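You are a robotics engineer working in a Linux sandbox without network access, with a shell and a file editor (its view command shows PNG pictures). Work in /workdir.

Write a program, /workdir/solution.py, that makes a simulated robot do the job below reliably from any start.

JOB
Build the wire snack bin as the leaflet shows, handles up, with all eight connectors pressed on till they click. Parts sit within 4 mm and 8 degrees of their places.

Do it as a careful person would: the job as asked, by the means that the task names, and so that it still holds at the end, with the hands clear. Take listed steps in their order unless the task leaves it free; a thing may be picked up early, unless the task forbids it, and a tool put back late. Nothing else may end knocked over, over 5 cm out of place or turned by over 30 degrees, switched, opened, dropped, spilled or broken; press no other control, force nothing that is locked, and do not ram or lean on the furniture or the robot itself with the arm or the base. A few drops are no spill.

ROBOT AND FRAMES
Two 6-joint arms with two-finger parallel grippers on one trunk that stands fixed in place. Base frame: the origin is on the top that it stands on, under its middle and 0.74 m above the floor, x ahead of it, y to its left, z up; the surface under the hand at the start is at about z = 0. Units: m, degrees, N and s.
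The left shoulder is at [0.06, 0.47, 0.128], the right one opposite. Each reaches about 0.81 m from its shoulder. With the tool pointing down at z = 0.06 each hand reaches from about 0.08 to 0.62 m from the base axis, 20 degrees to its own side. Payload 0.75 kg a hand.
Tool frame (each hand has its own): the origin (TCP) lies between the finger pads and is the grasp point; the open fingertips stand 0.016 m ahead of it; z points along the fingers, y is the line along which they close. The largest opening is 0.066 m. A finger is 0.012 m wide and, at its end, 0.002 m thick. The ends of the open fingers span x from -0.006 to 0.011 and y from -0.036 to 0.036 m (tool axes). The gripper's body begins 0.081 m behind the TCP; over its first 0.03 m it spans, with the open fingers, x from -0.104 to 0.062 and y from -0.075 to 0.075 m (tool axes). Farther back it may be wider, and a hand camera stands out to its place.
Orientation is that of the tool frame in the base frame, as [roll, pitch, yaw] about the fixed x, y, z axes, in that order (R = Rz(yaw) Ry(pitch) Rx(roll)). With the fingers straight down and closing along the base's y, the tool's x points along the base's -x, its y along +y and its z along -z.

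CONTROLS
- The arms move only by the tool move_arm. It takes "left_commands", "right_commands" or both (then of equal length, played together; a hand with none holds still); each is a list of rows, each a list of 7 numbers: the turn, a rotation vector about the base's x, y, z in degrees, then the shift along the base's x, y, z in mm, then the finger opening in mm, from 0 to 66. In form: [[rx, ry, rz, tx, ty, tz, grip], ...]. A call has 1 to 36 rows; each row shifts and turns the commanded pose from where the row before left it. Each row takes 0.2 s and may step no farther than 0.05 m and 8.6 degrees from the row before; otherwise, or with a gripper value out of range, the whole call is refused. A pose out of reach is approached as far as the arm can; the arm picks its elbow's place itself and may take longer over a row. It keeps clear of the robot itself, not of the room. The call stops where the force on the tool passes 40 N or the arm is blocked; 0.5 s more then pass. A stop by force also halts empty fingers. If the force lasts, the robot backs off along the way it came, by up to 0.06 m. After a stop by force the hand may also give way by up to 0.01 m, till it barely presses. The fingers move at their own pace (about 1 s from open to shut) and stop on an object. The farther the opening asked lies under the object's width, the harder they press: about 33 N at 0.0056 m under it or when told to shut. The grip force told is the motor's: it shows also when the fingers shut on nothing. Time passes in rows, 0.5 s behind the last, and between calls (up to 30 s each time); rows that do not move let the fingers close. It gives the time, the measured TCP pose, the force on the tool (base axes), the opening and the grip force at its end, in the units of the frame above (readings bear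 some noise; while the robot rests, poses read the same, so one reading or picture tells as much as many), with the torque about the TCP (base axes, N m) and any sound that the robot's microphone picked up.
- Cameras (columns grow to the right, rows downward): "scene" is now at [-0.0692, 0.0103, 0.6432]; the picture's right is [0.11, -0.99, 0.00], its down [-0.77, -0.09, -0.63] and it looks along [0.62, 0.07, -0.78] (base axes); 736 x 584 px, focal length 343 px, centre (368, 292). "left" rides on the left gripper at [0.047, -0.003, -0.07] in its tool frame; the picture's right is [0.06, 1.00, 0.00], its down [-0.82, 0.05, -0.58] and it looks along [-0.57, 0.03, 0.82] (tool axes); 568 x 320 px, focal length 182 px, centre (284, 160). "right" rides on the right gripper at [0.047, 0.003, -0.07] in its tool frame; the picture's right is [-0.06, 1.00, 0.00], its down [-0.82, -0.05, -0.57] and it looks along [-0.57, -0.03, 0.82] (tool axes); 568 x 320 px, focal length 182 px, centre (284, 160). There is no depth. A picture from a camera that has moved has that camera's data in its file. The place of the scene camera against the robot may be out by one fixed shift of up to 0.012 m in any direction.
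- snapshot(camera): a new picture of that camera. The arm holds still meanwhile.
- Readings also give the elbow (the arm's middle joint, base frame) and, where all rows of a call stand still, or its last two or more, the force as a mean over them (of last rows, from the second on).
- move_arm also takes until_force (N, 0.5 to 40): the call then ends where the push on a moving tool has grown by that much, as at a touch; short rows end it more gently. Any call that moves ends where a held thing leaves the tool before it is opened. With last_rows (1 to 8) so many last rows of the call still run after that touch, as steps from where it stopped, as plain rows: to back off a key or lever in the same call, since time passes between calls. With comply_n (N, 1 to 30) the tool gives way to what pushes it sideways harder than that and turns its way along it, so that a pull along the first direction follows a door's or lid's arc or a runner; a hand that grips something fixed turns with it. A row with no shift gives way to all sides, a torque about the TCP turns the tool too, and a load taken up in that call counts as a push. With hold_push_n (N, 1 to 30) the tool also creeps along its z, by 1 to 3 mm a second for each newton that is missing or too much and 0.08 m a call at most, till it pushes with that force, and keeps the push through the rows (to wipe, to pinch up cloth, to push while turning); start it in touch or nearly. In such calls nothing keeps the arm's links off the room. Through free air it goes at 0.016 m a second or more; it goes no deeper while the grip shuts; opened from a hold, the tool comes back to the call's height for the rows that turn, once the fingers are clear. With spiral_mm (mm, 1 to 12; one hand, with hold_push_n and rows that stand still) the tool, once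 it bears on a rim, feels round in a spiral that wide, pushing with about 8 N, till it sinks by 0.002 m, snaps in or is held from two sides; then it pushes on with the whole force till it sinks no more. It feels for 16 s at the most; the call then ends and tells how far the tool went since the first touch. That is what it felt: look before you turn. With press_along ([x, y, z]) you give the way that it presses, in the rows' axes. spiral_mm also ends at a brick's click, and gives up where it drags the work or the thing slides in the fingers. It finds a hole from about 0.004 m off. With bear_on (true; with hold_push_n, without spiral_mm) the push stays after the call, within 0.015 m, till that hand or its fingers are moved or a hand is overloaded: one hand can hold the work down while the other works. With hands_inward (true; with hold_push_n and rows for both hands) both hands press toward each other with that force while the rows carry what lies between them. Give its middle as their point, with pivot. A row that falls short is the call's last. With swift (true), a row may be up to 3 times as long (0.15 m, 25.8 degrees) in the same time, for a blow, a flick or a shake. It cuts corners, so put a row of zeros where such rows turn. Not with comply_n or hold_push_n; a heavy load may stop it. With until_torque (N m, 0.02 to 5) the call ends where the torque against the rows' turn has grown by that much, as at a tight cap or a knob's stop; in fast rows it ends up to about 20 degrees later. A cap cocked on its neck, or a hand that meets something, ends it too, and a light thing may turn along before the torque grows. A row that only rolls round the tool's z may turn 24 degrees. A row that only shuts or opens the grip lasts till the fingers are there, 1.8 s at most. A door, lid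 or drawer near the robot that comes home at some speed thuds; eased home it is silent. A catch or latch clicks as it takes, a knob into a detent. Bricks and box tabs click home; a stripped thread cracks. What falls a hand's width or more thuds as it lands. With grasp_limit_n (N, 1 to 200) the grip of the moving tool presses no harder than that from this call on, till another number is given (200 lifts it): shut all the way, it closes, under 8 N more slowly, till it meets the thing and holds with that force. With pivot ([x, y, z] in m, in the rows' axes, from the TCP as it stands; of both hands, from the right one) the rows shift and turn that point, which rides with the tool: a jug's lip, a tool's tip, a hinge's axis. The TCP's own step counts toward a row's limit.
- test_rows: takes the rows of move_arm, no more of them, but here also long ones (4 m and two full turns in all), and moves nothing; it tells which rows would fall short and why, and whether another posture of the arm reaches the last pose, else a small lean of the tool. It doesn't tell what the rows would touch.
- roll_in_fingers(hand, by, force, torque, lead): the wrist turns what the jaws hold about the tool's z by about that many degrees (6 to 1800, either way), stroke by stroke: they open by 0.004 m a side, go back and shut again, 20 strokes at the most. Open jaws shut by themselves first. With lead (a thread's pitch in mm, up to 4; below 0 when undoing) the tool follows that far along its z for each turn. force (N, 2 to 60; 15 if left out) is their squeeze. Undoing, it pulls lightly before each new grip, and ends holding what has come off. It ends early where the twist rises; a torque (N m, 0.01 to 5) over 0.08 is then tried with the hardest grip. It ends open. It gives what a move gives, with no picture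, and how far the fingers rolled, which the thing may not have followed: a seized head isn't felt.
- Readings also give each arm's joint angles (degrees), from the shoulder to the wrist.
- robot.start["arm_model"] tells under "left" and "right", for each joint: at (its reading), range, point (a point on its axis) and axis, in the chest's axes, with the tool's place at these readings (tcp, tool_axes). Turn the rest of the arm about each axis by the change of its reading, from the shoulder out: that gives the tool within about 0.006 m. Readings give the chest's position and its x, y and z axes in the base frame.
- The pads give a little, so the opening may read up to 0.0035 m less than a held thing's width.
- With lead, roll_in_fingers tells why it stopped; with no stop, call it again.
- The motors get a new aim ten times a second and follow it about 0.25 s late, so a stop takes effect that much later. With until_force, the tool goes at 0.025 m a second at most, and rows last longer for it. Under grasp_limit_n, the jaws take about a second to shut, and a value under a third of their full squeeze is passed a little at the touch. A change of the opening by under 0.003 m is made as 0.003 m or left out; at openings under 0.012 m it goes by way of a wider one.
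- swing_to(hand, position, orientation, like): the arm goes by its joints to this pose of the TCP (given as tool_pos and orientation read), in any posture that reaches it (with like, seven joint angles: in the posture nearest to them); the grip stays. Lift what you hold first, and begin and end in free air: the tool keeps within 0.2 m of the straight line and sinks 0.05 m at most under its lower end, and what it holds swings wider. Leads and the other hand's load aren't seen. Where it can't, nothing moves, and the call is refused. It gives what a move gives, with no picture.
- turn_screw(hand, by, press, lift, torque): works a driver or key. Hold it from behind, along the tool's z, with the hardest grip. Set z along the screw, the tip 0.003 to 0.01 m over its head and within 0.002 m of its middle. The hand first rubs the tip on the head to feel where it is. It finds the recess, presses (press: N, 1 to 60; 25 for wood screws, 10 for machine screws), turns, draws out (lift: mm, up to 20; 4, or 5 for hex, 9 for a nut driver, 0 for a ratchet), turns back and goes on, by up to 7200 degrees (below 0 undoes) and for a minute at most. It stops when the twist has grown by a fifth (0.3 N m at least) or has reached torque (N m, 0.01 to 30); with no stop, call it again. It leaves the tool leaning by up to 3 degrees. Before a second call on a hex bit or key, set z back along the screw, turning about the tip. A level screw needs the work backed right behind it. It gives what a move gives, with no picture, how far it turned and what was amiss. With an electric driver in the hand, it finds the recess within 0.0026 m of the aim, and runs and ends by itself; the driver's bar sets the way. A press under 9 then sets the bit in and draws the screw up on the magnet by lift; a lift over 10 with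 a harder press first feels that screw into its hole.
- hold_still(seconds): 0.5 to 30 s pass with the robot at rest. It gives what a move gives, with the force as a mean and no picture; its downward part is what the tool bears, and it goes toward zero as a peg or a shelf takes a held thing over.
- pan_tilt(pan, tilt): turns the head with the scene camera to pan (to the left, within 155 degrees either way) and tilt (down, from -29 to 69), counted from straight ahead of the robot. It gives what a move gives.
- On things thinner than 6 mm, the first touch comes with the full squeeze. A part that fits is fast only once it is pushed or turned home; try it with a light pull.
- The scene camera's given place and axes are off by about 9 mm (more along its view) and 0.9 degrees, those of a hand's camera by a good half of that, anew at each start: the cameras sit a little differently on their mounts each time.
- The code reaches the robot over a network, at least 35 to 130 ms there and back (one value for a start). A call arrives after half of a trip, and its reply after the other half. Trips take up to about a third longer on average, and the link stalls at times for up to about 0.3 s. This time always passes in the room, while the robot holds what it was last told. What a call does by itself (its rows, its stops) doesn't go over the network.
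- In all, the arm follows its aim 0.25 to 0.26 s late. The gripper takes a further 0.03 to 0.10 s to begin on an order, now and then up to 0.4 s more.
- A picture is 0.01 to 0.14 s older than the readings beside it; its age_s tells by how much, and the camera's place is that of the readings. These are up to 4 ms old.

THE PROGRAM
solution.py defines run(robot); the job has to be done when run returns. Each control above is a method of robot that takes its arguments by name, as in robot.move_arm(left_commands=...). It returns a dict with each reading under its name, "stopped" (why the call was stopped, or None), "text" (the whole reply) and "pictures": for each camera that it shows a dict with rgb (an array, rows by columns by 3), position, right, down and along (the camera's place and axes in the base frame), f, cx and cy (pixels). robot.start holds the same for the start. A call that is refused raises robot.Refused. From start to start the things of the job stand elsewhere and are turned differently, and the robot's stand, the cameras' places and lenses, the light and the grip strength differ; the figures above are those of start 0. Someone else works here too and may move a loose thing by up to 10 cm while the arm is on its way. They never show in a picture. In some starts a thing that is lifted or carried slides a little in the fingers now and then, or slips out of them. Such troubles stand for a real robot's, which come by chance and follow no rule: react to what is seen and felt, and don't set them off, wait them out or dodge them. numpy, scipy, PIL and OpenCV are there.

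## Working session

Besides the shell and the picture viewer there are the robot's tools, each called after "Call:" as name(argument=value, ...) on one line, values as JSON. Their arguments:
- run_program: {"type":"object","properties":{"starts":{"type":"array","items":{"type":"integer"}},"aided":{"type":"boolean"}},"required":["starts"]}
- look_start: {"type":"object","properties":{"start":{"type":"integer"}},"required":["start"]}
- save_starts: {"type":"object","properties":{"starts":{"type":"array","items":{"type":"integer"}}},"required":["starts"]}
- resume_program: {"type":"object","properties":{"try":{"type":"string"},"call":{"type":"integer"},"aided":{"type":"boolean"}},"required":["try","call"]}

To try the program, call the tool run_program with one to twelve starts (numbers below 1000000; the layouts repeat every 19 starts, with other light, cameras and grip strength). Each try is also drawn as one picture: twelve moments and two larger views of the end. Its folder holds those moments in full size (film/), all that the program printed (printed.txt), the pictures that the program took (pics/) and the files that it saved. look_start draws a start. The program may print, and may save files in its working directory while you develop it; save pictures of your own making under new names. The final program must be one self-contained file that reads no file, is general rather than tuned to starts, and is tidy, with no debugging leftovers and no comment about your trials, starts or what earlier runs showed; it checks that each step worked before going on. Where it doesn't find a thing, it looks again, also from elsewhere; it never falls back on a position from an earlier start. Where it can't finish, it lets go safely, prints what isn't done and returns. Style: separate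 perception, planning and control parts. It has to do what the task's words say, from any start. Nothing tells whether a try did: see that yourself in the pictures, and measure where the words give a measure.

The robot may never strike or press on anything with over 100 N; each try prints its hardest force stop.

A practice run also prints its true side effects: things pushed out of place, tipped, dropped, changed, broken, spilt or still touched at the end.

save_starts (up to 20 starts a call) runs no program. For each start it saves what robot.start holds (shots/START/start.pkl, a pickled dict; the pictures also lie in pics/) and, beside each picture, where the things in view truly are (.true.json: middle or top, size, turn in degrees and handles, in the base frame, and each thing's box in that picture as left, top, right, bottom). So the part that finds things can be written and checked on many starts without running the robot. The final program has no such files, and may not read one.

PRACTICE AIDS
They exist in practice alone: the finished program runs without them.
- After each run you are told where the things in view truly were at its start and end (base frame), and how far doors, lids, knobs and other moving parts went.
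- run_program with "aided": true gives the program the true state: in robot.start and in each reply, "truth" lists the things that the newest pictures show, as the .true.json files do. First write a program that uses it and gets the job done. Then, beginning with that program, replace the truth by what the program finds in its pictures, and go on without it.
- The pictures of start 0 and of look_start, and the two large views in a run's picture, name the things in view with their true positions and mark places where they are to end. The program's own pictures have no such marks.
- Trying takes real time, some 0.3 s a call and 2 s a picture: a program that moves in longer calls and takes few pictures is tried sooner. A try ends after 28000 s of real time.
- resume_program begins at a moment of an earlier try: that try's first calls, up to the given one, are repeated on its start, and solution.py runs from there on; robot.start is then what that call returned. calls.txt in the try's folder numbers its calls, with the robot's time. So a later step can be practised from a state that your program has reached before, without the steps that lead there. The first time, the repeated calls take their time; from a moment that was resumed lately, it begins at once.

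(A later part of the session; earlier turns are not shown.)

```bash
cd /workdir; wc -l src/*; ls dev; cat dev/build.sh
```

```text
   13 src/00_head.py
  104 src/10_geometry.py
  146 src/20_arm.py
   56 src/25_parts.py
  154 src/30_vision.py
   24 src/32_fingers.py
   45 src/33_plan.py
   56 src/34_floor.py
   97 src/36_connectors.py
   69 src/40_calibration.py
  102 src/45_eyes.py
  282 src/50_planning.py
  111 src/60_control.py
  229 src/70_job.py
 1488 total
base.py
build.sh
calib1.py
calib2.py
calib3.py
exp1.py
expa.py
expb.py
kin.py
lib.py
rig.py
rooms.py
sub.py
tile.py
util.py
vis.py
wrap.py
#!/bin/bash
# build.sh            -> final solution.py
# build.sh dev/x.py   -> solution.py with the dev wrapper and an experiment
cd /workdir
python - "$@" <<'P'
import sys,glob
parts=[open(f).read().strip('\n') for f in sorted(glob.glob('src/*.py'))]
lib='\n\n\n'.join(parts)+'\n'
open('dev/lib.py','w').write(lib)
if sys.argv[1:]==['lib']: sys.exit()
if sys.argv[1:]: lib+='\n\n'+'\n\n'.join(open(f).read() for f in sys.argv[1:]+['dev/wrap.py'])
open('solution.py','w').write(lib)
P
```

```bash
cd /workdir; cat src/00_head.py src/10_geometry.py src/20_arm.py src/25_parts.py src/30_vision.py
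```

```text
"""Builds the wire snack bin."""

from copy import copy
from dataclasses import dataclass
from functools import partial
from itertools import product

import cv2
import numpy as np
from scipy.interpolate import RegularGridInterpolator
from scipy.optimize import nnls
from scipy.spatial.distance import cdist
from scipy.spatial.transform import Rotation
# ---------------------------------------------------------------------------
# Geometry (metres and radians; a pose is a 4 x 4 matrix in the base frame)
# ---------------------------------------------------------------------------

DEG = np.pi / 180
UP = np.array([0.0, 0.0, 1.0])


def turn(axis, angle):
    """Rotation matrices about the x, y or z axis (0, 1, 2), for one angle or many."""
    angle = np.asarray(angle, float)
    i, j = (axis + 1) % 3, (axis + 2) % 3
    R = np.zeros(angle.shape + (3, 3))
    R[..., axis, axis] = 1
    R[..., i, i] = R[..., j, j] = np.cos(angle)
    R[..., j, i] = np.sin(angle)
    R[..., i, j] = -R[..., j, i]
    return R


def rotation(vector):
    return Rotation.from_rotvec(vector).as_matrix()


def rotvec(R):
    return Rotation.from_matrix(R).as_rotvec()


def pose(R=np.eye(3), t=(0, 0, 0)):
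    R, t = np.asarray(R, float), np.asarray(t, float)
    T = np.zeros(np.broadcast_shapes(R.shape[:-2], t.shape[:-1]) + (4, 4))
    T[..., :3, :3], T[..., :3, 3], T[..., 3, 3] = R, t, 1
    return T


def flat(x, y, yaw, z=0.0):
    """Pose of an upright thing."""
    return pose(turn(2, yaw), np.stack(np.broadcast_arrays(x, y, z), -1))


def shift(x=0.0, y=0.0, z=0.0):
    return pose(t=(x, y, z))


def inv(T):
    return np.linalg.inv(T)


def place(T, points):
    """Points (n, 3) carried by one pose or by many."""
    return points @ np.swapaxes(T[..., :3, :3], -1, -2) + T[..., None, :3, 3]


def yaw_of(T):
    return np.arctan2(T[..., 1, 0], T[..., 0, 0])


def lean_of(T):
    return np.arccos(np.clip(T[..., 2, 2], -1, 1))


def levelled(T, z=0.0):
    return flat(T[0, 3], T[1, 3], yaw_of(T), z)


def wrap(angle, period=2 * np.pi):
    return (angle + period / 2) % period - period / 2


def gap(A, B):
    """Turn (about its own origin) and shift that take pose A to pose B."""
    return np.concatenate([rotvec(B[..., :3, :3] @ np.swapaxes(A[..., :3, :3], -1, -2)),
                           B[..., :3, 3] - A[..., :3, 3]], -1)


def nudged(T, step):
    return pose(rotation(step[..., :3]) @ T[..., :3, :3], T[..., :3, 3] + step[..., 3:])


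def norm(v):
    return np.linalg.norm(v, axis=-1)


def grid(*axes):
    """All combinations of the values, one row each."""
    return np.stack(np.meshgrid(*axes, indexing="ij"), -1).reshape(-1, len(axes))


def span(reach, step):
    return np.arange(-reach, reach + step / 2, step)


def leeway(turns, shifts, axes=np.eye(3)):
    """Information matrix of a pose that may be off by so many degrees and mm along the axes."""
    blocks = np.kron(np.eye(2), axes)
    spread = np.r_[np.ones(3) * turns * DEG, np.ones(3) * shifts / 1000]
    return blocks @ np.diag(spread ** -2.0) @ blocks.T


def pointing(heading, tilt):
    """Tool axes with the fingers down, tipped by `tilt` toward `heading`; the camera is below."""
    return turn(2, heading) @ turn(1, np.pi - np.asarray(tilt))


class Arm:
    """Kinematics of one arm: as the motors read it, and as it truly is after calibration."""

    # joint offsets (6), give under gravity (2), tilt (2) and shift (3) of its foot,
    # turn (3) and shift (3) of its camera: how large each may be
    SPREAD = np.r_[np.array([1.0, 1.0, 1.0, 3.0, 2.5, 2.0]) * DEG, [0.08 * DEG] * 2,
                   [0.5 * DEG] * 2, [0.004] * 3, [0.7 * DEG] * 3, [0.005] * 3]
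    WEIGHTS = np.array([8.0, 5.0, 3.5, 6.0])  # N: upper arm, two halves of the forearm, hand
    LIVE = [0, 1, 3, 4, 5, 6]  # the readings list a joint that this arm lacks

    def __init__(self, start, side):
        model = start["arm_model"][side]
        points = np.array(model["point"])[self.LIVE] + start["chest position"]
        self.side = side
        self.shoulder = points[1]
        up = np.sign(model["axis"][0][2])
        self.signs = np.array([up, 1, 1, up, 1, up])
        self.limits = np.sort(np.array(model["range"])[self.LIVE] * self.signs[:, None]) * DEG
        at = np.array(model["at"])[self.LIVE] * self.signs * DEG
        upper = (points[2] - points[1]) @ turn(2, at[0]) @ turn(1, at[1])
        self.upper = np.round(upper, 2) * [1, 0, 1]
        self.fore = round(norm(points[4] - points[2]), 2)
        self.hand = round(norm(np.array(model["tcp"]) + start["chest position"] - points[4]), 2)
        self.told_mount = inv(self.read_tool(start)) @ camera_pose(start["pictures"][side])
        self.mount_count = 1
        self.errors = np.zeros(len(self.SPREAD))

    def read_tool(self, reply):
        angles = reply[self.side + "_orientation"]
        return pose(Rotation.from_euler("xyz", angles, degrees=True).as_matrix(),
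                    reply[self.side + "_tool_pos"])

    def read_joints(self, reply):
        """The rounded joint readings, refined by the reading of the tool's pose."""
        q = np.array(reply[self.side + "_joint angles"])[self.LIVE] * self.signs * DEG
        T = self.chain(q)[0]
        slope = self.jacobian(q, T[:3, 3])
        weighed = slope.T @ leeway(0.06, 0.2)
        return q + np.linalg.solve(weighed @ slope + np.eye(6) / (0.03 * DEG) ** 2,
                                   weighed @ gap(T, self.read_tool(reply)))

    def chain(self, q):
        """Ideal tool pose, and a point on and the axis of each joint."""
        q = np.asarray(q)
        waist = turn(2, q[..., 0])
        fore = waist @ turn(1, q[..., 1] + q[..., 2])
        rolled = fore @ turn(2, q[..., 3])
        R = rolled @ turn(1, q[..., 4]) @ turn(2, q[..., 5])
        elbow = self.shoulder + waist @ turn(1, q[..., 1]) @ self.upper
        wrist = elbow + self.fore * fore[..., 2]
        root = np.broadcast_to(self.shoulder, elbow.shape)
        points = np.stack([root, root, elbow, wrist, wrist, wrist], -2)
        axes = np.stack([waist[..., 2], waist[..., 1], waist[..., 1], fore[..., 2],
                         rolled[..., 1], R[..., 2]], -2)
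        return pose(R, wrist + self.hand * R[..., 2]), points, axes

    def solve(self, T, near=None):
        """Ideal joint angles for tool poses, and by how much (rad) they stay inside the limits."""
        d = T[..., :3, 3] - self.hand * T[..., :3, 2] - self.shoulder
        a, b, far = norm(self.upper), self.fore, norm(d)
        crook = np.arctan2(self.upper[0], self.upper[2])
        cosine = (far ** 2 - a * a - b * b) / (2 * a * b)
        bend = np.arccos(np.clip(cosine, -1, 1))
        q0 = np.arctan2(d[..., 1], d[..., 0])
        q1 = (np.arctan2(norm(d[..., :2]), d[..., 2]) - crook
              - np.arctan2(b * np.sin(bend), a + b * np.cos(bend)))
        q2 = bend + crook
        W = np.swapaxes(turn(2, q0) @ turn(1, q1 + q2), -1, -2) @ T[..., :3, :3]
        q = np.stack([q0, q1, q2, np.arctan2(W[..., 1, 2], W[..., 0, 2]),
                      np.arccos(np.clip(W[..., 2, 2], -1, 1)),
                      np.arctan2(W[..., 2, 1], -W[..., 2, 0])], -1)
        if near is not None:
            q = near + wrap(q - near)
        room = np.minimum(q - self.limits[:, 0], self.limits[:, 1] - q).min(-1)
        stretch = np.where(cosine > 1, 1 - cosine, bend) - 8 * DEG
        return q, np.minimum(room, np.minimum(stretch, q[..., 4] - 10 * DEG))

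    def jacobian(self, q, point):
        """Turn and shift of a point that rides on the tool, for each joint (6 x 6)."""
        _, points, axes = self.chain(q)
        return np.c_[axes, np.cross(axes, point - points)].T

    def gravity(self, q):
        """Torque of the arm's own weight on its shoulder and elbow."""
        T, points, axes = self.chain(q)
        root, elbow, wrist = points[..., 1, :], points[..., 2, :], points[..., 3, :]
        centres = np.stack([0.3 * root + 0.7 * elbow, 0.7 * elbow + 0.3 * wrist,
                            0.2 * elbow + 0.8 * wrist, 0.55 * wrist + 0.45 * T[..., :3, 3]], -2)
        out = (centres * np.cross(axes[..., 1, :], UP)[..., None, :]).sum(-1)
        outs = (points[..., 1:3, :] * np.cross(axes[..., 1, :], UP)[..., None, :]).sum(-1)
        return np.stack([(out - outs[..., :1]) @ self.WEIGHTS,
                         (out - outs[..., 1:])[..., 1:] @ self.WEIGHTS[1:]], -1)

    def _bent(self, q, errors):
        bent = np.zeros(np.shape(q)) + errors[:6]
        bent[..., 1:3] += errors[6:8] * (self.gravity(q) - [6.0, 3.0])
        return bent

    def _footing(self, errors):
        R = turn(0, errors[8]) @ turn(1, errors[9])
        return pose(R, self.shoulder - R @ self.shoulder + errors[10:13])

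    def tool(self, q, errors=None):
        """True tool pose at these readings."""
        errors = self.errors if errors is None else errors
        return self._footing(errors) @ self.chain(q + self._bent(q, errors))[0]

    def mount(self, errors=None):
        """True camera pose in the tool frame."""
        return nudged(self.told_mount, (self.errors if errors is None else errors)[13:])

    def note_mount(self, tool, camera):
        """Averages the noise out of the told place of the camera on the hand."""
        self.mount_count += 1
        self.told_mount = nudged(self.told_mount,
                                 gap(self.told_mount, inv(tool) @ camera) / self.mount_count)

    def camera(self, told, errors=None):
        """True camera pose for the one that is told with a picture."""
        return self.tool(self.solve(told @ inv(self.told_mount))[0], errors) @ self.mount(errors)

    def joints(self, T, near=None):
        """Readings that put the true tool at T, and their room to the limits."""
        q, room = self.solve(inv(self._footing(self.errors)) @ T, near)
        q = q - self._bent(q, self.errors)
        inside = np.minimum(q - self.limits[:, 0], self.limits[:, 1] - q).min(-1)
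        return q, np.minimum(room, np.minimum(inside, q[..., 2] - 20 * DEG))


class Mast:
    """The scene camera, whose told pose is off by a fixed turn and shift."""

    SPREAD = np.r_[[0.7 * DEG] * 3, [0.008] * 3]

    def __init__(self):
        self.errors = np.zeros(6)

    def camera(self, told, errors=None):
        return nudged(told, self.errors if errors is None else errors)


def camera_pose(picture):
    axes = np.array([picture["right"], picture["down"], picture["along"]]).T
    return pose(Rotation.from_matrix(axes).as_matrix(), picture["position"])


# ---------------------------------------------------------------------------
# The kit and the hand (each part's frame lies in the middle of its underside)
# ---------------------------------------------------------------------------

STUDS = np.array([[0.11, 0.075, 0], [-0.11, 0.075, 0], [-0.11, -0.075, 0], [0.11, -0.075, 0]])
RADIUS = 0.018  # of the connectors and of the discs under the studs
DISC_HEIGHT = 0.006
STUD_HEIGHT = 0.016
WIRE = 0.002  # radius of the panels' frames, and half the width of the slots
TRAY = (0.27, 0.21, 0.011)
TRAY_FLOOR = 0.004
LEAFLET = (0.193, 0.42, 0.265)  # its board rises from the +x edge of its plate and leans back
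LEAFLET_LEAN = 30 * DEG


@dataclass(frozen=True)
class Kind:
    name: str
    length: float
    height: float
    slots: tuple = ()  # of a connector: the heights between which their sides run straight
    rim: float = 0.0  # of a connector: the height of its cylinder
    handle: float = 0.0  # of a panel: how far it rises above the top edge


FOOT = Kind("foot connector", 2 * RADIUS, 0.035, slots=(0.014, 0.030), rim=0.035)
TOP = Kind("top connector", 2 * RADIUS, 0.030, slots=(0.005, 0.021), rim=0.0265)
LONG = Kind("long panel", 0.214, 0.115, handle=0.023)
SHORT = Kind("short panel", 0.144, 0.115)


@dataclass(eq=False)
class Part:
    kind: Kind
    pose: np.ndarray


WIDEST = 0.066
# Balls (x, y, z, radius) in the tool frame; a finger's y counts outward from its pad.
FINGER_BALLS = np.array([
    [-1, 1, 14, 2], [6, 1, 14, 2], [-3, 4, 4, 4], [8, 4, 4, 4], [-5, 7, -8, 7], [10, 7, -8, 7],
    [-7, 12, -24, 11], [13, 12, -24, 11], [-10, 15, -44, 14], [20, 15, -44, 14],
    [-6, 14, -64, 14], [16, 14, -64, 14]]) / 1000
BODY_BALLS = np.array(
    [[x, y, -88, 17] for x in (-6, 16) for y in (-62, -31, 0, 31, 62)]
    + [[52, 0, -82, 14], [-82, -8, -116, 26], [-82, 8, -116, 26], [-45, 0, -122, 22],
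       [0, 0, -120, 36], [0, 0, -160, 40], [0, 0, -200, 45]]) / 1000


def both_fingers(rows, opening):
    """Rows (x, y, z, ...) of one finger, set at this opening and mirrored for the other."""
    one = np.array(rows, float)
    one[:, 1] += opening / 2
    other = one.copy()
    other[:, 1] *= -1
    return one, other
# ---------------------------------------------------------------------------
# Perception: laying line models of known parts over pictures
# ---------------------------------------------------------------------------

DARK_EDGE, ANY_EDGE = 0.0, -1.0  # a mark is one of these, or a dark wire of a given radius
GLARE = 0.45  # pixels by which the bright side of an edge spreads over the dark one


class View:
    """One picture, the true pose of its camera, and the pixels that the own hand hides."""

    def __init__(self, picture, name):
        self.name = name
        self.rgb = picture["rgb"].astype(np.float32)
        self.grey = self.rgb @ np.float32([0.5, 0.4, 0.1])
        self.focal = picture["f"]
        self.centre = np.array([picture["cx"], picture["cy"]]) - 0.5
        self.told = self.camera = camera_pose(picture)
        self.hidden = np.zeros(self.grey.shape, bool)

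    @property
    def eye(self):
        return self.camera[:3, 3]

    def project(self, points):
        local = (points - self.eye) @ self.camera[:3, :3]
        depth = np.maximum(local[..., 2], 1e-3)
        return self.centre + self.focal * local[..., :2] / depth[..., None], depth

    def ray(self, pixels):
        flat_part = (np.asarray(pixels, float) - self.centre) / self.focal
        return np.insert(flat_part, 2, 1.0, axis=-1) @ self.camera[:3, :3].T

    def at_height(self, pixels, z):
        ray = self.ray(pixels)
        return self.eye + ray * ((z - self.eye[2]) / ray[..., 2])[..., None]

    def shows(self, pixels):
        rows, columns = self.hidden.shape
        u, v = np.moveaxis(np.rint(np.clip(pixels, -1, 1e4)).astype(int), -1, 0)
        inside = (u >= 2) & (u < columns - 2) & (v >= 2) & (v < rows - 2)
        return inside & ~self.hidden[np.clip(v, 0, rows - 1), np.clip(u, 0, columns - 1)]


def sample(image, pixels):
    """Image values at an array of pixel positions of any shape."""
    spots = np.asarray(pixels, np.float32).reshape(-1, 2)
    padded = np.pad(spots, ((0, -len(spots) % 1024), (0, 0))).reshape(-1, 1024, 2)
    values = cv2.remap(image, padded, None, cv2.INTER_LINEAR, borderMode=cv2.BORDER_REPLICATE)
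    values = values.reshape((-1,) + image.shape[2:])[:len(spots)]
    return values.reshape(pixels.shape[:-1] + image.shape[2:])


def marks(points, along, outward, kind):
    """Rows of a line model: point, direction of the line, its outer side, kind of mark."""
    points = np.asarray(points, float).reshape(-1, 3)
    return np.c_[points, np.broadcast_to(along, points.shape),
                 np.broadcast_to(outward, points.shape), np.full(len(points), kind)]


def line(a, b, kind, outward=(0, 0, 0), step=0.005):
    a, b = np.array(a, float), np.array(b, float)
    count = max(2, int(norm(b - a) / step))
    return marks(a + np.outer((np.arange(count) + 0.5) / count, b - a), (b - a) / norm(b - a),
                 outward, kind)


def spokes(count):
    angles = np.arange(count) * 2 * np.pi / count
    return np.c_[np.cos(angles), np.sin(angles), np.zeros(count)]


def rim(eye, centre, radius, height, kind, count=40):
    """The round parts of the outline of an upright cylinder, seen from above."""
    out = spokes(count)
    points = centre + radius * out
    points[((eye - points) * out).sum(1) < 0, 2] += height
    return marks(points, np.cross(UP, out), out, kind)


def carried(T, model):
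    R = T[:3, :3].T
    return np.c_[place(T, model[:, :3]), model[:, 3:6] @ R, model[:, 6:9] @ R, model[:, 9]]


def follow_marks(view, model, reach):
    """Seeks each mark across its line: that direction, the pixel found, weight, in sight."""
    pixels, depth = view.project(model[:, :3])
    along = view.project(model[:, :3] + 1e-4 * model[:, 3:6])[0] - pixels
    along /= norm(along)[:, None] + 1e-12
    across = along[:, ::-1] * [-1, 1]
    outward = view.project(model[:, :3] + 1e-4 * model[:, 6:9])[0] - pixels
    across[(outward * across).sum(1) < 0] *= -1
    offsets = span(reach, 0.5)
    track = pixels[:, None] + offsets[:, None] * across[:, None]

    def beside(image, rows, distance):
        spots = track[rows] + (np.reshape(distance, (-1, 1)) * across[rows])[:, None]
        return sum(sample(image, spots + k * along[rows, None]) for k in (-1, 0, 1)) / 3

    response = np.zeros(track.shape[:2])
    rows = model[:, 9] > 0
    if rows.any():
        half = np.maximum(model[rows, 9] * view.focal / depth[rows], 0.5)
        a, b = beside(view.grey, rows, -half - 1.2), beside(view.grey, rows, half + 1.2)
        core = (beside(view.grey, rows, -0.6 * half) + beside(view.grey, rows, 0.6 * half)) / 2
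        response[rows] = ((a + b) / 2 - core - 0.25 * abs(a - b)) / ((a + b) / 2 + 10)
    rows = model[:, 9] == DARK_EDGE
    if rows.any():
        a, b = beside(view.grey, rows, -0.8), beside(view.grey, rows, 0.8)
        response[rows] = (b - a) / (b.max(1, keepdims=True) + 10)
    rows = model[:, 9] == ANY_EDGE
    if rows.any():
        a, b = beside(view.rgb, rows, -0.8), beside(view.rgb, rows, 0.8)
        response[rows] = norm(b - a) / (np.maximum(a, b).max((1, 2))[:, None] + 10)
    best = np.argmax((response * np.exp(-0.25 * (offsets / reach) ** 2))[:, 1:-1], 1) + 1
    a, b, c = (response[np.arange(len(model)), best + k] for k in (-1, 0, 1))
    offset = offsets[best] + np.clip(0.25 * (a - c) / np.minimum(a - 2 * b + c, -1e-6), -0.5, 0.5)
    found = pixels + (offset + GLARE * (model[:, 9] == DARK_EDGE))[:, None] * across
    seen = view.shows(pixels) & view.shows(found) & (depth > 0.015)
    return across, found, np.clip((b - 0.04) / 0.15, 0, 1) * (b >= a) * (b >= c) * seen, seen


@dataclass
class Match:
    pose: np.ndarray
    information: np.ndarray
    count: int  # marks that lie on their lines in the pictures
    share: float  # of the marks in sight


def match(views, shape, guess, prior, reaches, start=None, noise=0.4):
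    """Refines the pose of a shape (a function from the eye's place to a line model)."""
    T = guess if start is None else start
    for reach in reaches:
        found = []
        for view in views:
            model = shape((view.eye - T[:3, 3]) @ T[:3, :3])
            found.append((view, model[:, :3], *follow_marks(view, carried(T, model), reach)))
        for tolerance in np.array([0.3, 0.15, 0.15]) * reach:
            information, pull, count = prior.copy(), -prior @ gap(guess, T), 0
            for view, points, across, pixels, weight, _ in found:
                arms = points @ T[:3, :3].T
                now, depth = view.project(arms + T[:3, 3])
                miss = ((pixels - now) * across).sum(1)
                slope = np.c_[across * view.focal, -(across * (now - view.centre)).sum(1)]
                slope = slope / depth[:, None] @ view.camera[:3, :3].T
                slope = np.c_[np.cross(arms, slope), slope]
                trust = weight / (1 + (miss / tolerance) ** 2) / noise ** 2
                information += (slope * trust[:, None]).T @ slope
                pull += slope.T @ (trust * miss)
                count += int(((weight > 0.15) & (abs(miss) < 0.7)).sum())
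            T = nudged(T, np.linalg.solve(information, pull))
    return Match(T, information, count, count / max(sum(f[-1].sum() for f in found), 1))
```

```bash
cd /workdir; cat src/32_fingers.py src/33_plan.py src/34_floor.py src/36_connectors.py src/40_calibration.py src/45_eyes.py
```

```text
# The inner and the upper edge of a finger as its camera sees them, and what else it covers.
FINGER_EDGES = np.array([[-1.4, 0.0, 16], [-21.8, 5.6, -40], [8.2, 1.6, 16], [13.8, 13.8, -12]]) / 1000
FINGER_COVER = np.array([[8.2, 0, 16], [-1.4, 0, 16], [-34, 9, -72], [16.2, 19, -24],
                         [26, 5, -42], [26, 30, -42], [30, 30, -62], [30, 6, -62]]) / 1000


def match_fingers(view, mount, opening):
    """The tool frame in a hand camera's picture, for a rough pose of the camera on the hand."""
    model = []
    for side, (a, b, c, d) in zip((1, -1), both_fingers(FINGER_EDGES, opening)):
        model += [line(a, b, DARK_EDGE, (-1, -side, 0), 0.003),
                  line(c, d, DARK_EDGE, (1, side, 0), 0.002)]
    view = copy(view)
    view.camera, view.hidden = mount, np.zeros_like(view.hidden)
    return match([view], lambda eye: np.vstack(model), np.eye(4), leeway(1, 6),
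                 (30, 20, 12, 6, 3, 2))


def hide_fingers(view, tool, opening):
    cover = np.zeros(view.hidden.shape, np.uint8)
    for points in both_fingers(FINGER_COVER, opening):
        pixels = np.clip(view.project(place(tool, points))[0], -3000, 3000).astype(np.int32)
        cv2.fillConvexPoly(cover, cv2.convexHull(pixels), 1)
    view.hidden = cv2.dilate(cover, np.ones((7, 7))) > 0
class PlanView:
    """A picture laid on a level plane, to seek flat patterns in; its rows run along x."""

    def __init__(self, view, centre, reach, half, z, cell):
        self.steps = span(round(half / cell) * cell, cell)
        steps = span(reach + half, cell)
        self.points = grid(centre[0] + steps, centre[1] + steps, z).reshape(len(steps), -1, 3)
        pixels, depth = view.project(self.points)
        self.seen = view.shows(pixels) & (depth > 0.01)
        self.rgb = sample(view.rgb, pixels) * self.seen[..., None]

    def seek(self, image, pattern, yaws):
        """Where the pattern (inner and outer weights at local points) fits best at each yaw."""
        size, found = len(self.steps), []
        for yaw in yaws:
            local = grid(self.steps, self.steps) @ turn(2, yaw)[:2, :2]
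            inner, outer = pattern(local.reshape(size, size, 2))
            weights = inner / inner.sum() - 1.3 * outer / outer.sum()
            score = cv2.matchTemplate(np.float32(image), np.float32(weights), cv2.TM_CCORR)
            i, j = np.unravel_index(score.argmax(), score.shape)
            found.append((score[i, j], *self.points[i + size // 2, j + size // 2, :2], yaw))
        return [flat(*row[1:]) for row in sorted(found, reverse=True)]


LYING_FLAT = leeway([0.2, 0.2, 5], [15, 15, 1])


def find_rectangle(view, size, centre, reach, yaws, sides=4):
    """A pale tray or plate on the wood; with three sides, the one toward +x may be hidden."""
    half = np.array(size[:2]) / 2
    plan = PlanView(view, centre, reach, norm(half) + 0.03, size[2], 0.005)
    blue = plan.rgb[..., 2] / (plan.rgb[..., 0] + 1)
    wood = np.percentile(blue[plan.seen], 30)
    pale = np.clip((blue - wood) / (0.9 - wood) * 2 - 1, -1, 1) * (plan.rgb[..., 0] > 70)

    def pattern(local):
        out = (abs(local) - half).max(-1)
        counts = (local[..., 0] < 0.5 * half[0]) | (sides == 4)
        return 1.0 * ((out < 0) & (out > -0.025) & counts), 1.0 * ((out > 0) & (out < 0.025) & counts)

    corners = np.c_[half * [[1, 1], [-1, 1], [-1, -1], [1, -1]], np.full(4, size[2])]
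    model = np.vstack([line(corners[i], corners[(i + 1) % 4], ANY_EDGE, step=0.01)
                       for i in range(sides)])
    found = match([view], lambda eye: model, plan.seek(pale, pattern, yaws)[0], LYING_FLAT, (4, 3, 2))
    return levelled(found.pose) if found.share > 0.35 else None
def floor_shape(eye, feet=(), mesh=True):
    """Line model of the floor panel: discs (some with feet on), frame and, if asked, mesh."""
    model = []
    for corner, stud in enumerate(STUDS):
        disc = rim(eye, stud, RADIUS, DISC_HEIGHT, DARK_EDGE)
        outer = (abs(disc[:, :2]) > abs(stud[:2]) + 0.002).any(1)
        model.append(disc[outer & ((disc[:, 2] == 0) | (corner not in feet))])
    for s in (-1, 1):
        model.append(line([-0.088, s * 0.07265, 0.0035], [0.088, s * 0.07265, 0.0035], WIRE))
        model.append(line([s * 0.10775, -0.053, 0.0035], [s * 0.10775, 0.053, 0.0035], WIRE))
    if mesh:
        pitch = np.array([0.0144, 0.0146, 1])
        model.append(marks(grid(span(6.5, 1), span(4.5, 1), 0.004) * pitch, (0, 1, 0), 0, 0.0007))
        model.append(marks(grid(span(7, 1), span(4, 1), 0.004) * pitch, (1, 0, 0), 0, 0.0007))
    model = np.vstack(model)
    model = model[norm(abs(model[:, :2]) - STUDS[0, :2]) > RADIUS - 0.0005]
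    for corner in feet:
        model = model[~behind(eye, model[:, :3], STUDS[corner], DISC_HEIGHT + FOOT.height)]
    return model


def behind(eye, points, centre, height):
    """Which low points a connector standing at `centre` hides from an eye above."""
    run = (eye - points)[:, :2] * (height / max(eye[2], height))
    along = np.clip(((centre - points)[:, :2] * run).sum(1) / (run ** 2).sum(1), 0, 1)
    return (along > 0) & (norm((points - centre)[:, :2] + along[:, None] * run) < RADIUS + 0.001)


def floor_pattern(local):
    to_disc = norm(abs(local) - STUDS[0, :2]) - RADIUS
    to_frame = (abs(local) - STUDS[0, :2]).max(-1)
    outside = np.minimum(to_disc, to_frame)
    return (1.0 * (to_disc < 0) + (abs(to_frame + 0.002) < 0.003) + 0.1 * (to_frame < 0),
            1.0 * ((outside > 0.003) & (outside < 0.012)))


def seek_floor(view, centre, reach, yaws):
    """Rough poses of the floor panel within `reach` of a point, the likeliest first."""
    plan = PlanView(view, centre, reach, 0.165, 0.004, 0.003)
    red = plan.rgb[..., 0]
    around = cv2.morphologyEx(red, cv2.MORPH_CLOSE, np.ones((19, 19)))
    dark = np.minimum((around - red) / (around + 20), 0.5) * plan.seen
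    return plan.seek(cv2.GaussianBlur(dark, (0, 0), 0.8), floor_pattern, yaws)


def match_floor(view, guesses, prior, feet=()):
    """The floor panel's pose in a hand camera's picture, or None where no guess leads to it."""
    best = None
    for guess in guesses:
        for reaches in (4, 3, 2), (12, 8, 5, 3, 2):
            outline = match([view], partial(floor_shape, feet=feet, mesh=False), guess, prior, reaches)
            found = match([view], partial(floor_shape, feet=feet), guess, prior, (2, 1.5),
                          outline.pose)
            if outline.count > 50 and outline.share > 0.7 and found.share > 0.7:
                best = found if best is None or found.count > best.count else best
    return best
def connector_outline(kind, eye):
    """Line model of a connector's rims and sides, whatever its turn about its axis."""
    edge = DARK_EDGE if kind is FOOT else ANY_EDGE
    out = spokes(48)
    facing = out @ eye > RADIUS
    model = [marks(RADIUS * out[rows] + z * UP, np.cross(UP, out[rows]), out[rows], edge)
             for rows, z in ((facing, 0), (~facing | (kind is TOP), kind.rim))]
    away = norm(eye[:2])
    if away > 1.5 * RADIUS:
        for angle in np.arctan2(eye[1], eye[0]) + np.array([-1, 1]) * np.arccos(RADIUS / away):
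            side = turn(2, angle)[:, 0]
            model.append(line(RADIUS * side + 0.003 * UP, RADIUS * side + (kind.rim - 0.003) * UP,
                              edge, side, 0.003))
    return np.vstack(model)


def slot_edges(kind, eye):
    """Line model of the mouths of those slots that face the eye."""
    model = [np.zeros((0, 10))]
    for angle, way in product(np.arange(4) * np.pi / 2, (-1, 1)):
        out, round_it, _ = turn(2, angle + way * WIRE / RADIUS).T
        sight = eye - RADIUS * out - np.mean(kind.slots) * UP
        if sight @ out > max(0.25 * norm(sight[:2]), 0.12 * norm(sight)):
            a, b = (RADIUS * out + z * UP for z in np.add(kind.slots, [0.002, -0.002]))
            model.append(line(a, b, DARK_EDGE if kind is FOOT else ANY_EDGE, way * round_it, 0.0015))
    return np.vstack(model)


def connector_shape(kind, eye):
    outline = connector_outline(kind, eye)
    notched = (abs(outline[:, :2]).min(1) < 0.0055) & (outline[:, 2] == kind.rim * (kind is FOOT))
    return np.vstack([outline[~notched], slot_edges(kind, eye)])


def slot_yaw(views, kind, T):
    """The turn about its axis that lays a connector's slots best on edges, and how well."""
    yaws, scores = span(45, 3)[1:] * DEG, []
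    for yaw in yaws:
        turned, total, count = T @ flat(0, 0, yaw), 0, 4
        for view in views:
            model = slot_edges(kind, (view.eye - T[:3, 3]) @ turned[:3, :3])
            if len(model):
                _, _, weight, seen = follow_marks(view, carried(turned, model), 1.5)
                total, count = total + weight.sum(), count + seen.sum()
        scores.append(total / count)
    scores = np.array(scores)
    scores = (2 * scores + np.roll(scores, 1) + np.roll(scores, -1)) / 4
    return yaws[scores.argmax()], scores.max() - np.median(scores)


def seek_connectors(views, spots):
    """Those spots where the pictures that show them have the outline of an upright connector."""
    total, seen = np.zeros((2, len(spots))), np.zeros(len(spots))
    for view in views:
        image = cv2.GaussianBlur(np.log(view.rgb + 20), (0, 0), 1.0)
        slopes = [cv2.Sobel(image, cv2.CV_32F, *order) / 8 for order in ((1, 0), (0, 1))]
        rows = np.flatnonzero(view.shows(view.project(spots + 0.016 * UP)[0]))
        seen[rows] += 1
        for (k, kind), out in product(enumerate((FOOT, TOP)), spokes(20)):
            points = spots[rows] + RADIUS * out
            points[:, 2] += kind.rim * ((view.eye - points) @ out < 0)
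            pixels = view.project(points)[0]
            along = view.project(points + 0.001 * np.cross(UP, out))[0] - pixels
            along /= norm(along)[:, None] + 1e-9
            du, dv = (sample(slope, pixels) for slope in slopes)
            across = norm(du * along[:, 1:] - dv * along[:, :1])
            lengthwise = norm(du * along[:, :1] + dv * along[:, 1:])
            total[k, rows] += np.tanh((across - lengthwise) / 0.04) * view.shows(pixels) / 20
    score, found = total.max(0) / (seen + 0.5), []
    while score.max() > 0.2 and len(found) < 20:
        found.append(spots[score.argmax()])
        score[norm(spots - found[-1]) < 1.6 * RADIUS] = 0
    return [flat(x, y, 0, z) for x, y, z in found]


def connector_kind(views, T):
    """A foot is black and a top connector grey, against what lies around it."""
    ratios = []
    for view in views:
        top, around = (view.project(place(T, spokes(16) * radius + z * UP))[0]
                       for radius, z in ((0.011, 0.029), (0.035, 0)))
        if view.shows(top).all():
            ratios.append(np.median(sample(view.grey, top))
                          / np.percentile(sample(view.grey, around), 80))
    return FOOT if ratios and min(ratios) < 0.36 else TOP


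def match_connector(views, kind, guess, prior, reaches=(5, 3, 2)):
    """A connector's pose, or None."""
    found = match(views, partial(connector_outline, kind), guess, prior, reaches)
    if found.share < 0.45:
        return None
    yaw, contrast = slot_yaw(views, kind, found.pose)
    spin = flat(0, 0, yaw)
    found = match(views, partial(connector_shape, kind), guess @ spin, prior, (2, 2),
                  found.pose @ spin)
    return found if contrast > 0.2 and found.count > 25 and found.share > 0.6 else None
class Calibration:
    """Fits the errors of the arms and cameras to all sightings of the floor panel and fingers."""

    UNMODELLED = np.linalg.inv(leeway(0.07, 0.3))
    AT_ODDS = 50  # a rise in the squared misfit that noise does not explain

    def __init__(self, rigs):
        self.rigs = rigs
        self.stands = np.zeros((0, 3))  # x, y and yaw of each place where the panel has lain
        self.sightings = []
        self.fingers = {}
        self.cost = 0.0

    def _weight(self, found):
        return np.linalg.cholesky(np.linalg.inv(np.linalg.inv(found.information)
                                                + self.UNMODELLED)).T

    def add_fingers(self, name, mount, found):
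        self.fingers[name] = inv(mount) @ found.pose, self._weight(found)
        self._accept(*self._fit(self.sightings, self.stands))

    def add_floor(self, name, view, found, moved):
        """Takes in a sighting and gives the panel's pose, or None if the sighting cannot be true."""
        elsewhere = np.vstack([self.stands, [*found.pose[:2, 3], yaw_of(found.pose)]])
        for stands in [elsewhere] if moved or not self.sightings else [self.stands, elsewhere]:
            sightings = self.sightings + [(name, view.told, inv(view.camera) @ found.pose,
                                           self._weight(found), len(stands) - 1)]
            values, cost = self._fit(sightings, stands)
            if cost < self.cost + self.AT_ODDS:
                self.sightings = sightings
                self._accept(values, cost)
                return flat(*self.stands[-1])
        return None

    def _split(self, values):
        *errors, stands = np.split(values, np.cumsum([len(r.SPREAD) for r in self.rigs.values()]))
        return dict(zip(self.rigs, errors)), stands.reshape(-1, 3)

    def _accept(self, values, cost):
        errors, self.stands = self._split(values)
        self.cost = cost
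        for name, rig in self.rigs.items():
            rig.errors = errors[name]

    def _fit(self, sightings, stands):
        stacks = {name: [np.array(column) for column in zip(*(s[1:] for s in sightings
                                                              if s[0] == name))]
                  for name in self.rigs if any(s[0] == name for s in sightings)}
        spread = np.concatenate([rig.SPREAD for rig in self.rigs.values()])

        def misses(values):
            errors, places = self._split(values)
            parts = [values[:len(spread)] / spread]
            for name, (told, seen, weight, stand) in stacks.items():
                floors = self.rigs[name].camera(told, errors[name]) @ seen
                parts.append((weight @ gap(flat(*places[stand].T), floors)[..., None]).ravel())
            for name, (seen, weight) in self.fingers.items():
                parts.append(weight @ gap(np.eye(4), self.rigs[name].mount(errors[name]) @ seen))
            return np.concatenate(parts)

        values = np.concatenate([rig.errors for rig in self.rigs.values()] + [stands.ravel()])
        for _ in range(3):
            miss = misses(values)
            slope = np.array([misses(values + step) - miss for step in 1e-6 * np.eye(len(values))])
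            step = np.linalg.lstsq(slope.T / 1e-6, -miss, rcond=None)[0]
            values = values + step
            if abs(step).max() < 0.003:
                break
        return values, (misses(values) ** 2).sum()
class Eyes:
    """Takes pictures and keeps the cameras' calibration and the room's model up to date."""

    ROUGH, FINE = leeway(4, 20), leeway([0.7, 0.7, 2], [6, 6, 3])
    STANDING = leeway([0.4, 0.4, 3], [6, 6, 2.5])

    def __init__(self, robot, hands, room):
        self.robot, self.room = robot, room
        self.hands = {hand.side: hand for hand in hands}
        self.rigs = {"scene": Mast(), **{hand.side: hand.arm for hand in hands}}
        self.calibration = Calibration(self.rigs)

    def snap(self, name):
        picture = self.robot.snapshot(camera=name)["pictures"][name]
        if name in self.hands:
            self.rigs[name].note_mount(self.hands[name].read_pose, camera_pose(picture))
        return self.posed(View(picture, name))

    def posed(self, view):
        """Brings a picture's camera pose and finger mask up to the newest calibration."""
        rig = self.rigs[view.name]
        view.camera = rig.camera(view.told)
        if view.name in self.hands:
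            hide_fingers(view, view.camera @ inv(rig.mount()), self.hands[view.name].width)
        return view

    def sight_fingers(self, view):
        mount = self.rigs[view.name].mount()
        found = match_fingers(view, mount, self.hands[view.name].width)
        if found.share > 0.85 and view.name not in self.calibration.fingers:
            self.calibration.add_fingers(view.name, mount, found)
            self.posed(view)

    def sight_fixtures(self, view):
        """The leaflet and the trays in a scene picture; says whether all are known by now."""
        room = self.room
        for name, found in (
                ("leaflet", find_rectangle(view, (*LEAFLET[:2], 0.002), (0.2, 0), 0.22,
                                           span(40, 4) * DEG, sides=3)),
                ("tray", find_rectangle(view, TRAY, (0.55, 0.38), 0.18, span(88, 4) * DEG)),
                ("rack", find_rectangle(view, TRAY, (0.52, -0.22), 0.18, span(88, 4) * DEG))):
            if found is not None:
                setattr(room, name, found)
        return all(T is not None for T in (room.leaflet, room.tray, room.rack))

    def _like_before(self, T):
        """The panel looks the same after a half turn; its corners keep their numbers."""
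        before = self.room.floor
        if before is not None and abs(wrap(yaw_of(T) - yaw_of(before))) > np.pi / 2:
            return T @ flat(0, 0, np.pi)
        return T

    def sight_floor(self, view, moved=False, rough=False):
        """Finds the floor panel in a picture, near its last place or else farther off."""
        room, feet = self.room, self.room.fitted(FOOT)
        if view.name == "scene":
            guess = self._like_before(seek_floor(view, (0.52, 0.05), 0.25, span(88, 4) * DEG)[0])
            found = match([view], partial(floor_shape, feet=feet, mesh=False), guess,
                          leeway(1, 10), (4, 3, 2, 2))
            found = found if found.share > 0.7 else None
        else:
            found = None if rough else match_floor(view, [room.floor], self.FINE, feet)
            if found is None:
                guesses = seek_floor(view, room.floor[:2, 3], 0.13,
                                     yaw_of(room.floor) + span(45, 3) * DEG)
                found = match_floor(view, guesses[:3], self.ROUGH if rough else self.FINE, feet)
        floor = found and self.calibration.add_floor(view.name, view, found, moved)
        if floor is None:
            return False
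        room.floor = floor
        self.posed(view)
        return True

    def sight_connectors(self, views):
        """Lists the loose connectors anew from several pictures of the tray and its surroundings."""
        room, found = self.room, []
        for guess in seek_connectors(views, room.free_spots()):
            kind = connector_kind(views, guess)
            fit = match_connector(views, kind, guess, self.STANDING)
            if fit and all(norm(gap(fit.pose, p.pose)[3:]) > 1.5 * RADIUS for _, p in found):
                found.append((fit.share, Part(kind, fit.pose)))
        found.sort(key=lambda entry: -entry[0])
        room.loose = [part for part in room.loose if not part.kind.slots]
        for kind in FOOT, TOP:
            room.loose += [part for _, part in found if part.kind is kind][:4 - len(room.fitted(kind))]

    def sight_connector(self, view, part):
        """Measures a loose connector afresh; says whether it is still where it was."""
        found = match_connector([view], part.kind, part.pose, self.STANDING, (10, 6, 3, 2))
        if found:
            part.pose = levelled(found.pose, found.pose[2, 3])
        return bool(found)

    def sight_held_connector(self, view):
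        hand = self.hands[view.name]
        tool = view.camera @ inv(hand.arm.mount())
        level = turn(2, yaw_of(tool))
        prior = leeway([1, 2, 3], [2, 0.5, 2], level)
        found = match_connector([view], hand.load.kind, tool @ hand.load.pose, prior, (12, 8, 4, 2))
        if found:
            hand.load.pose = inv(tool) @ found.pose
        return bool(found)
```

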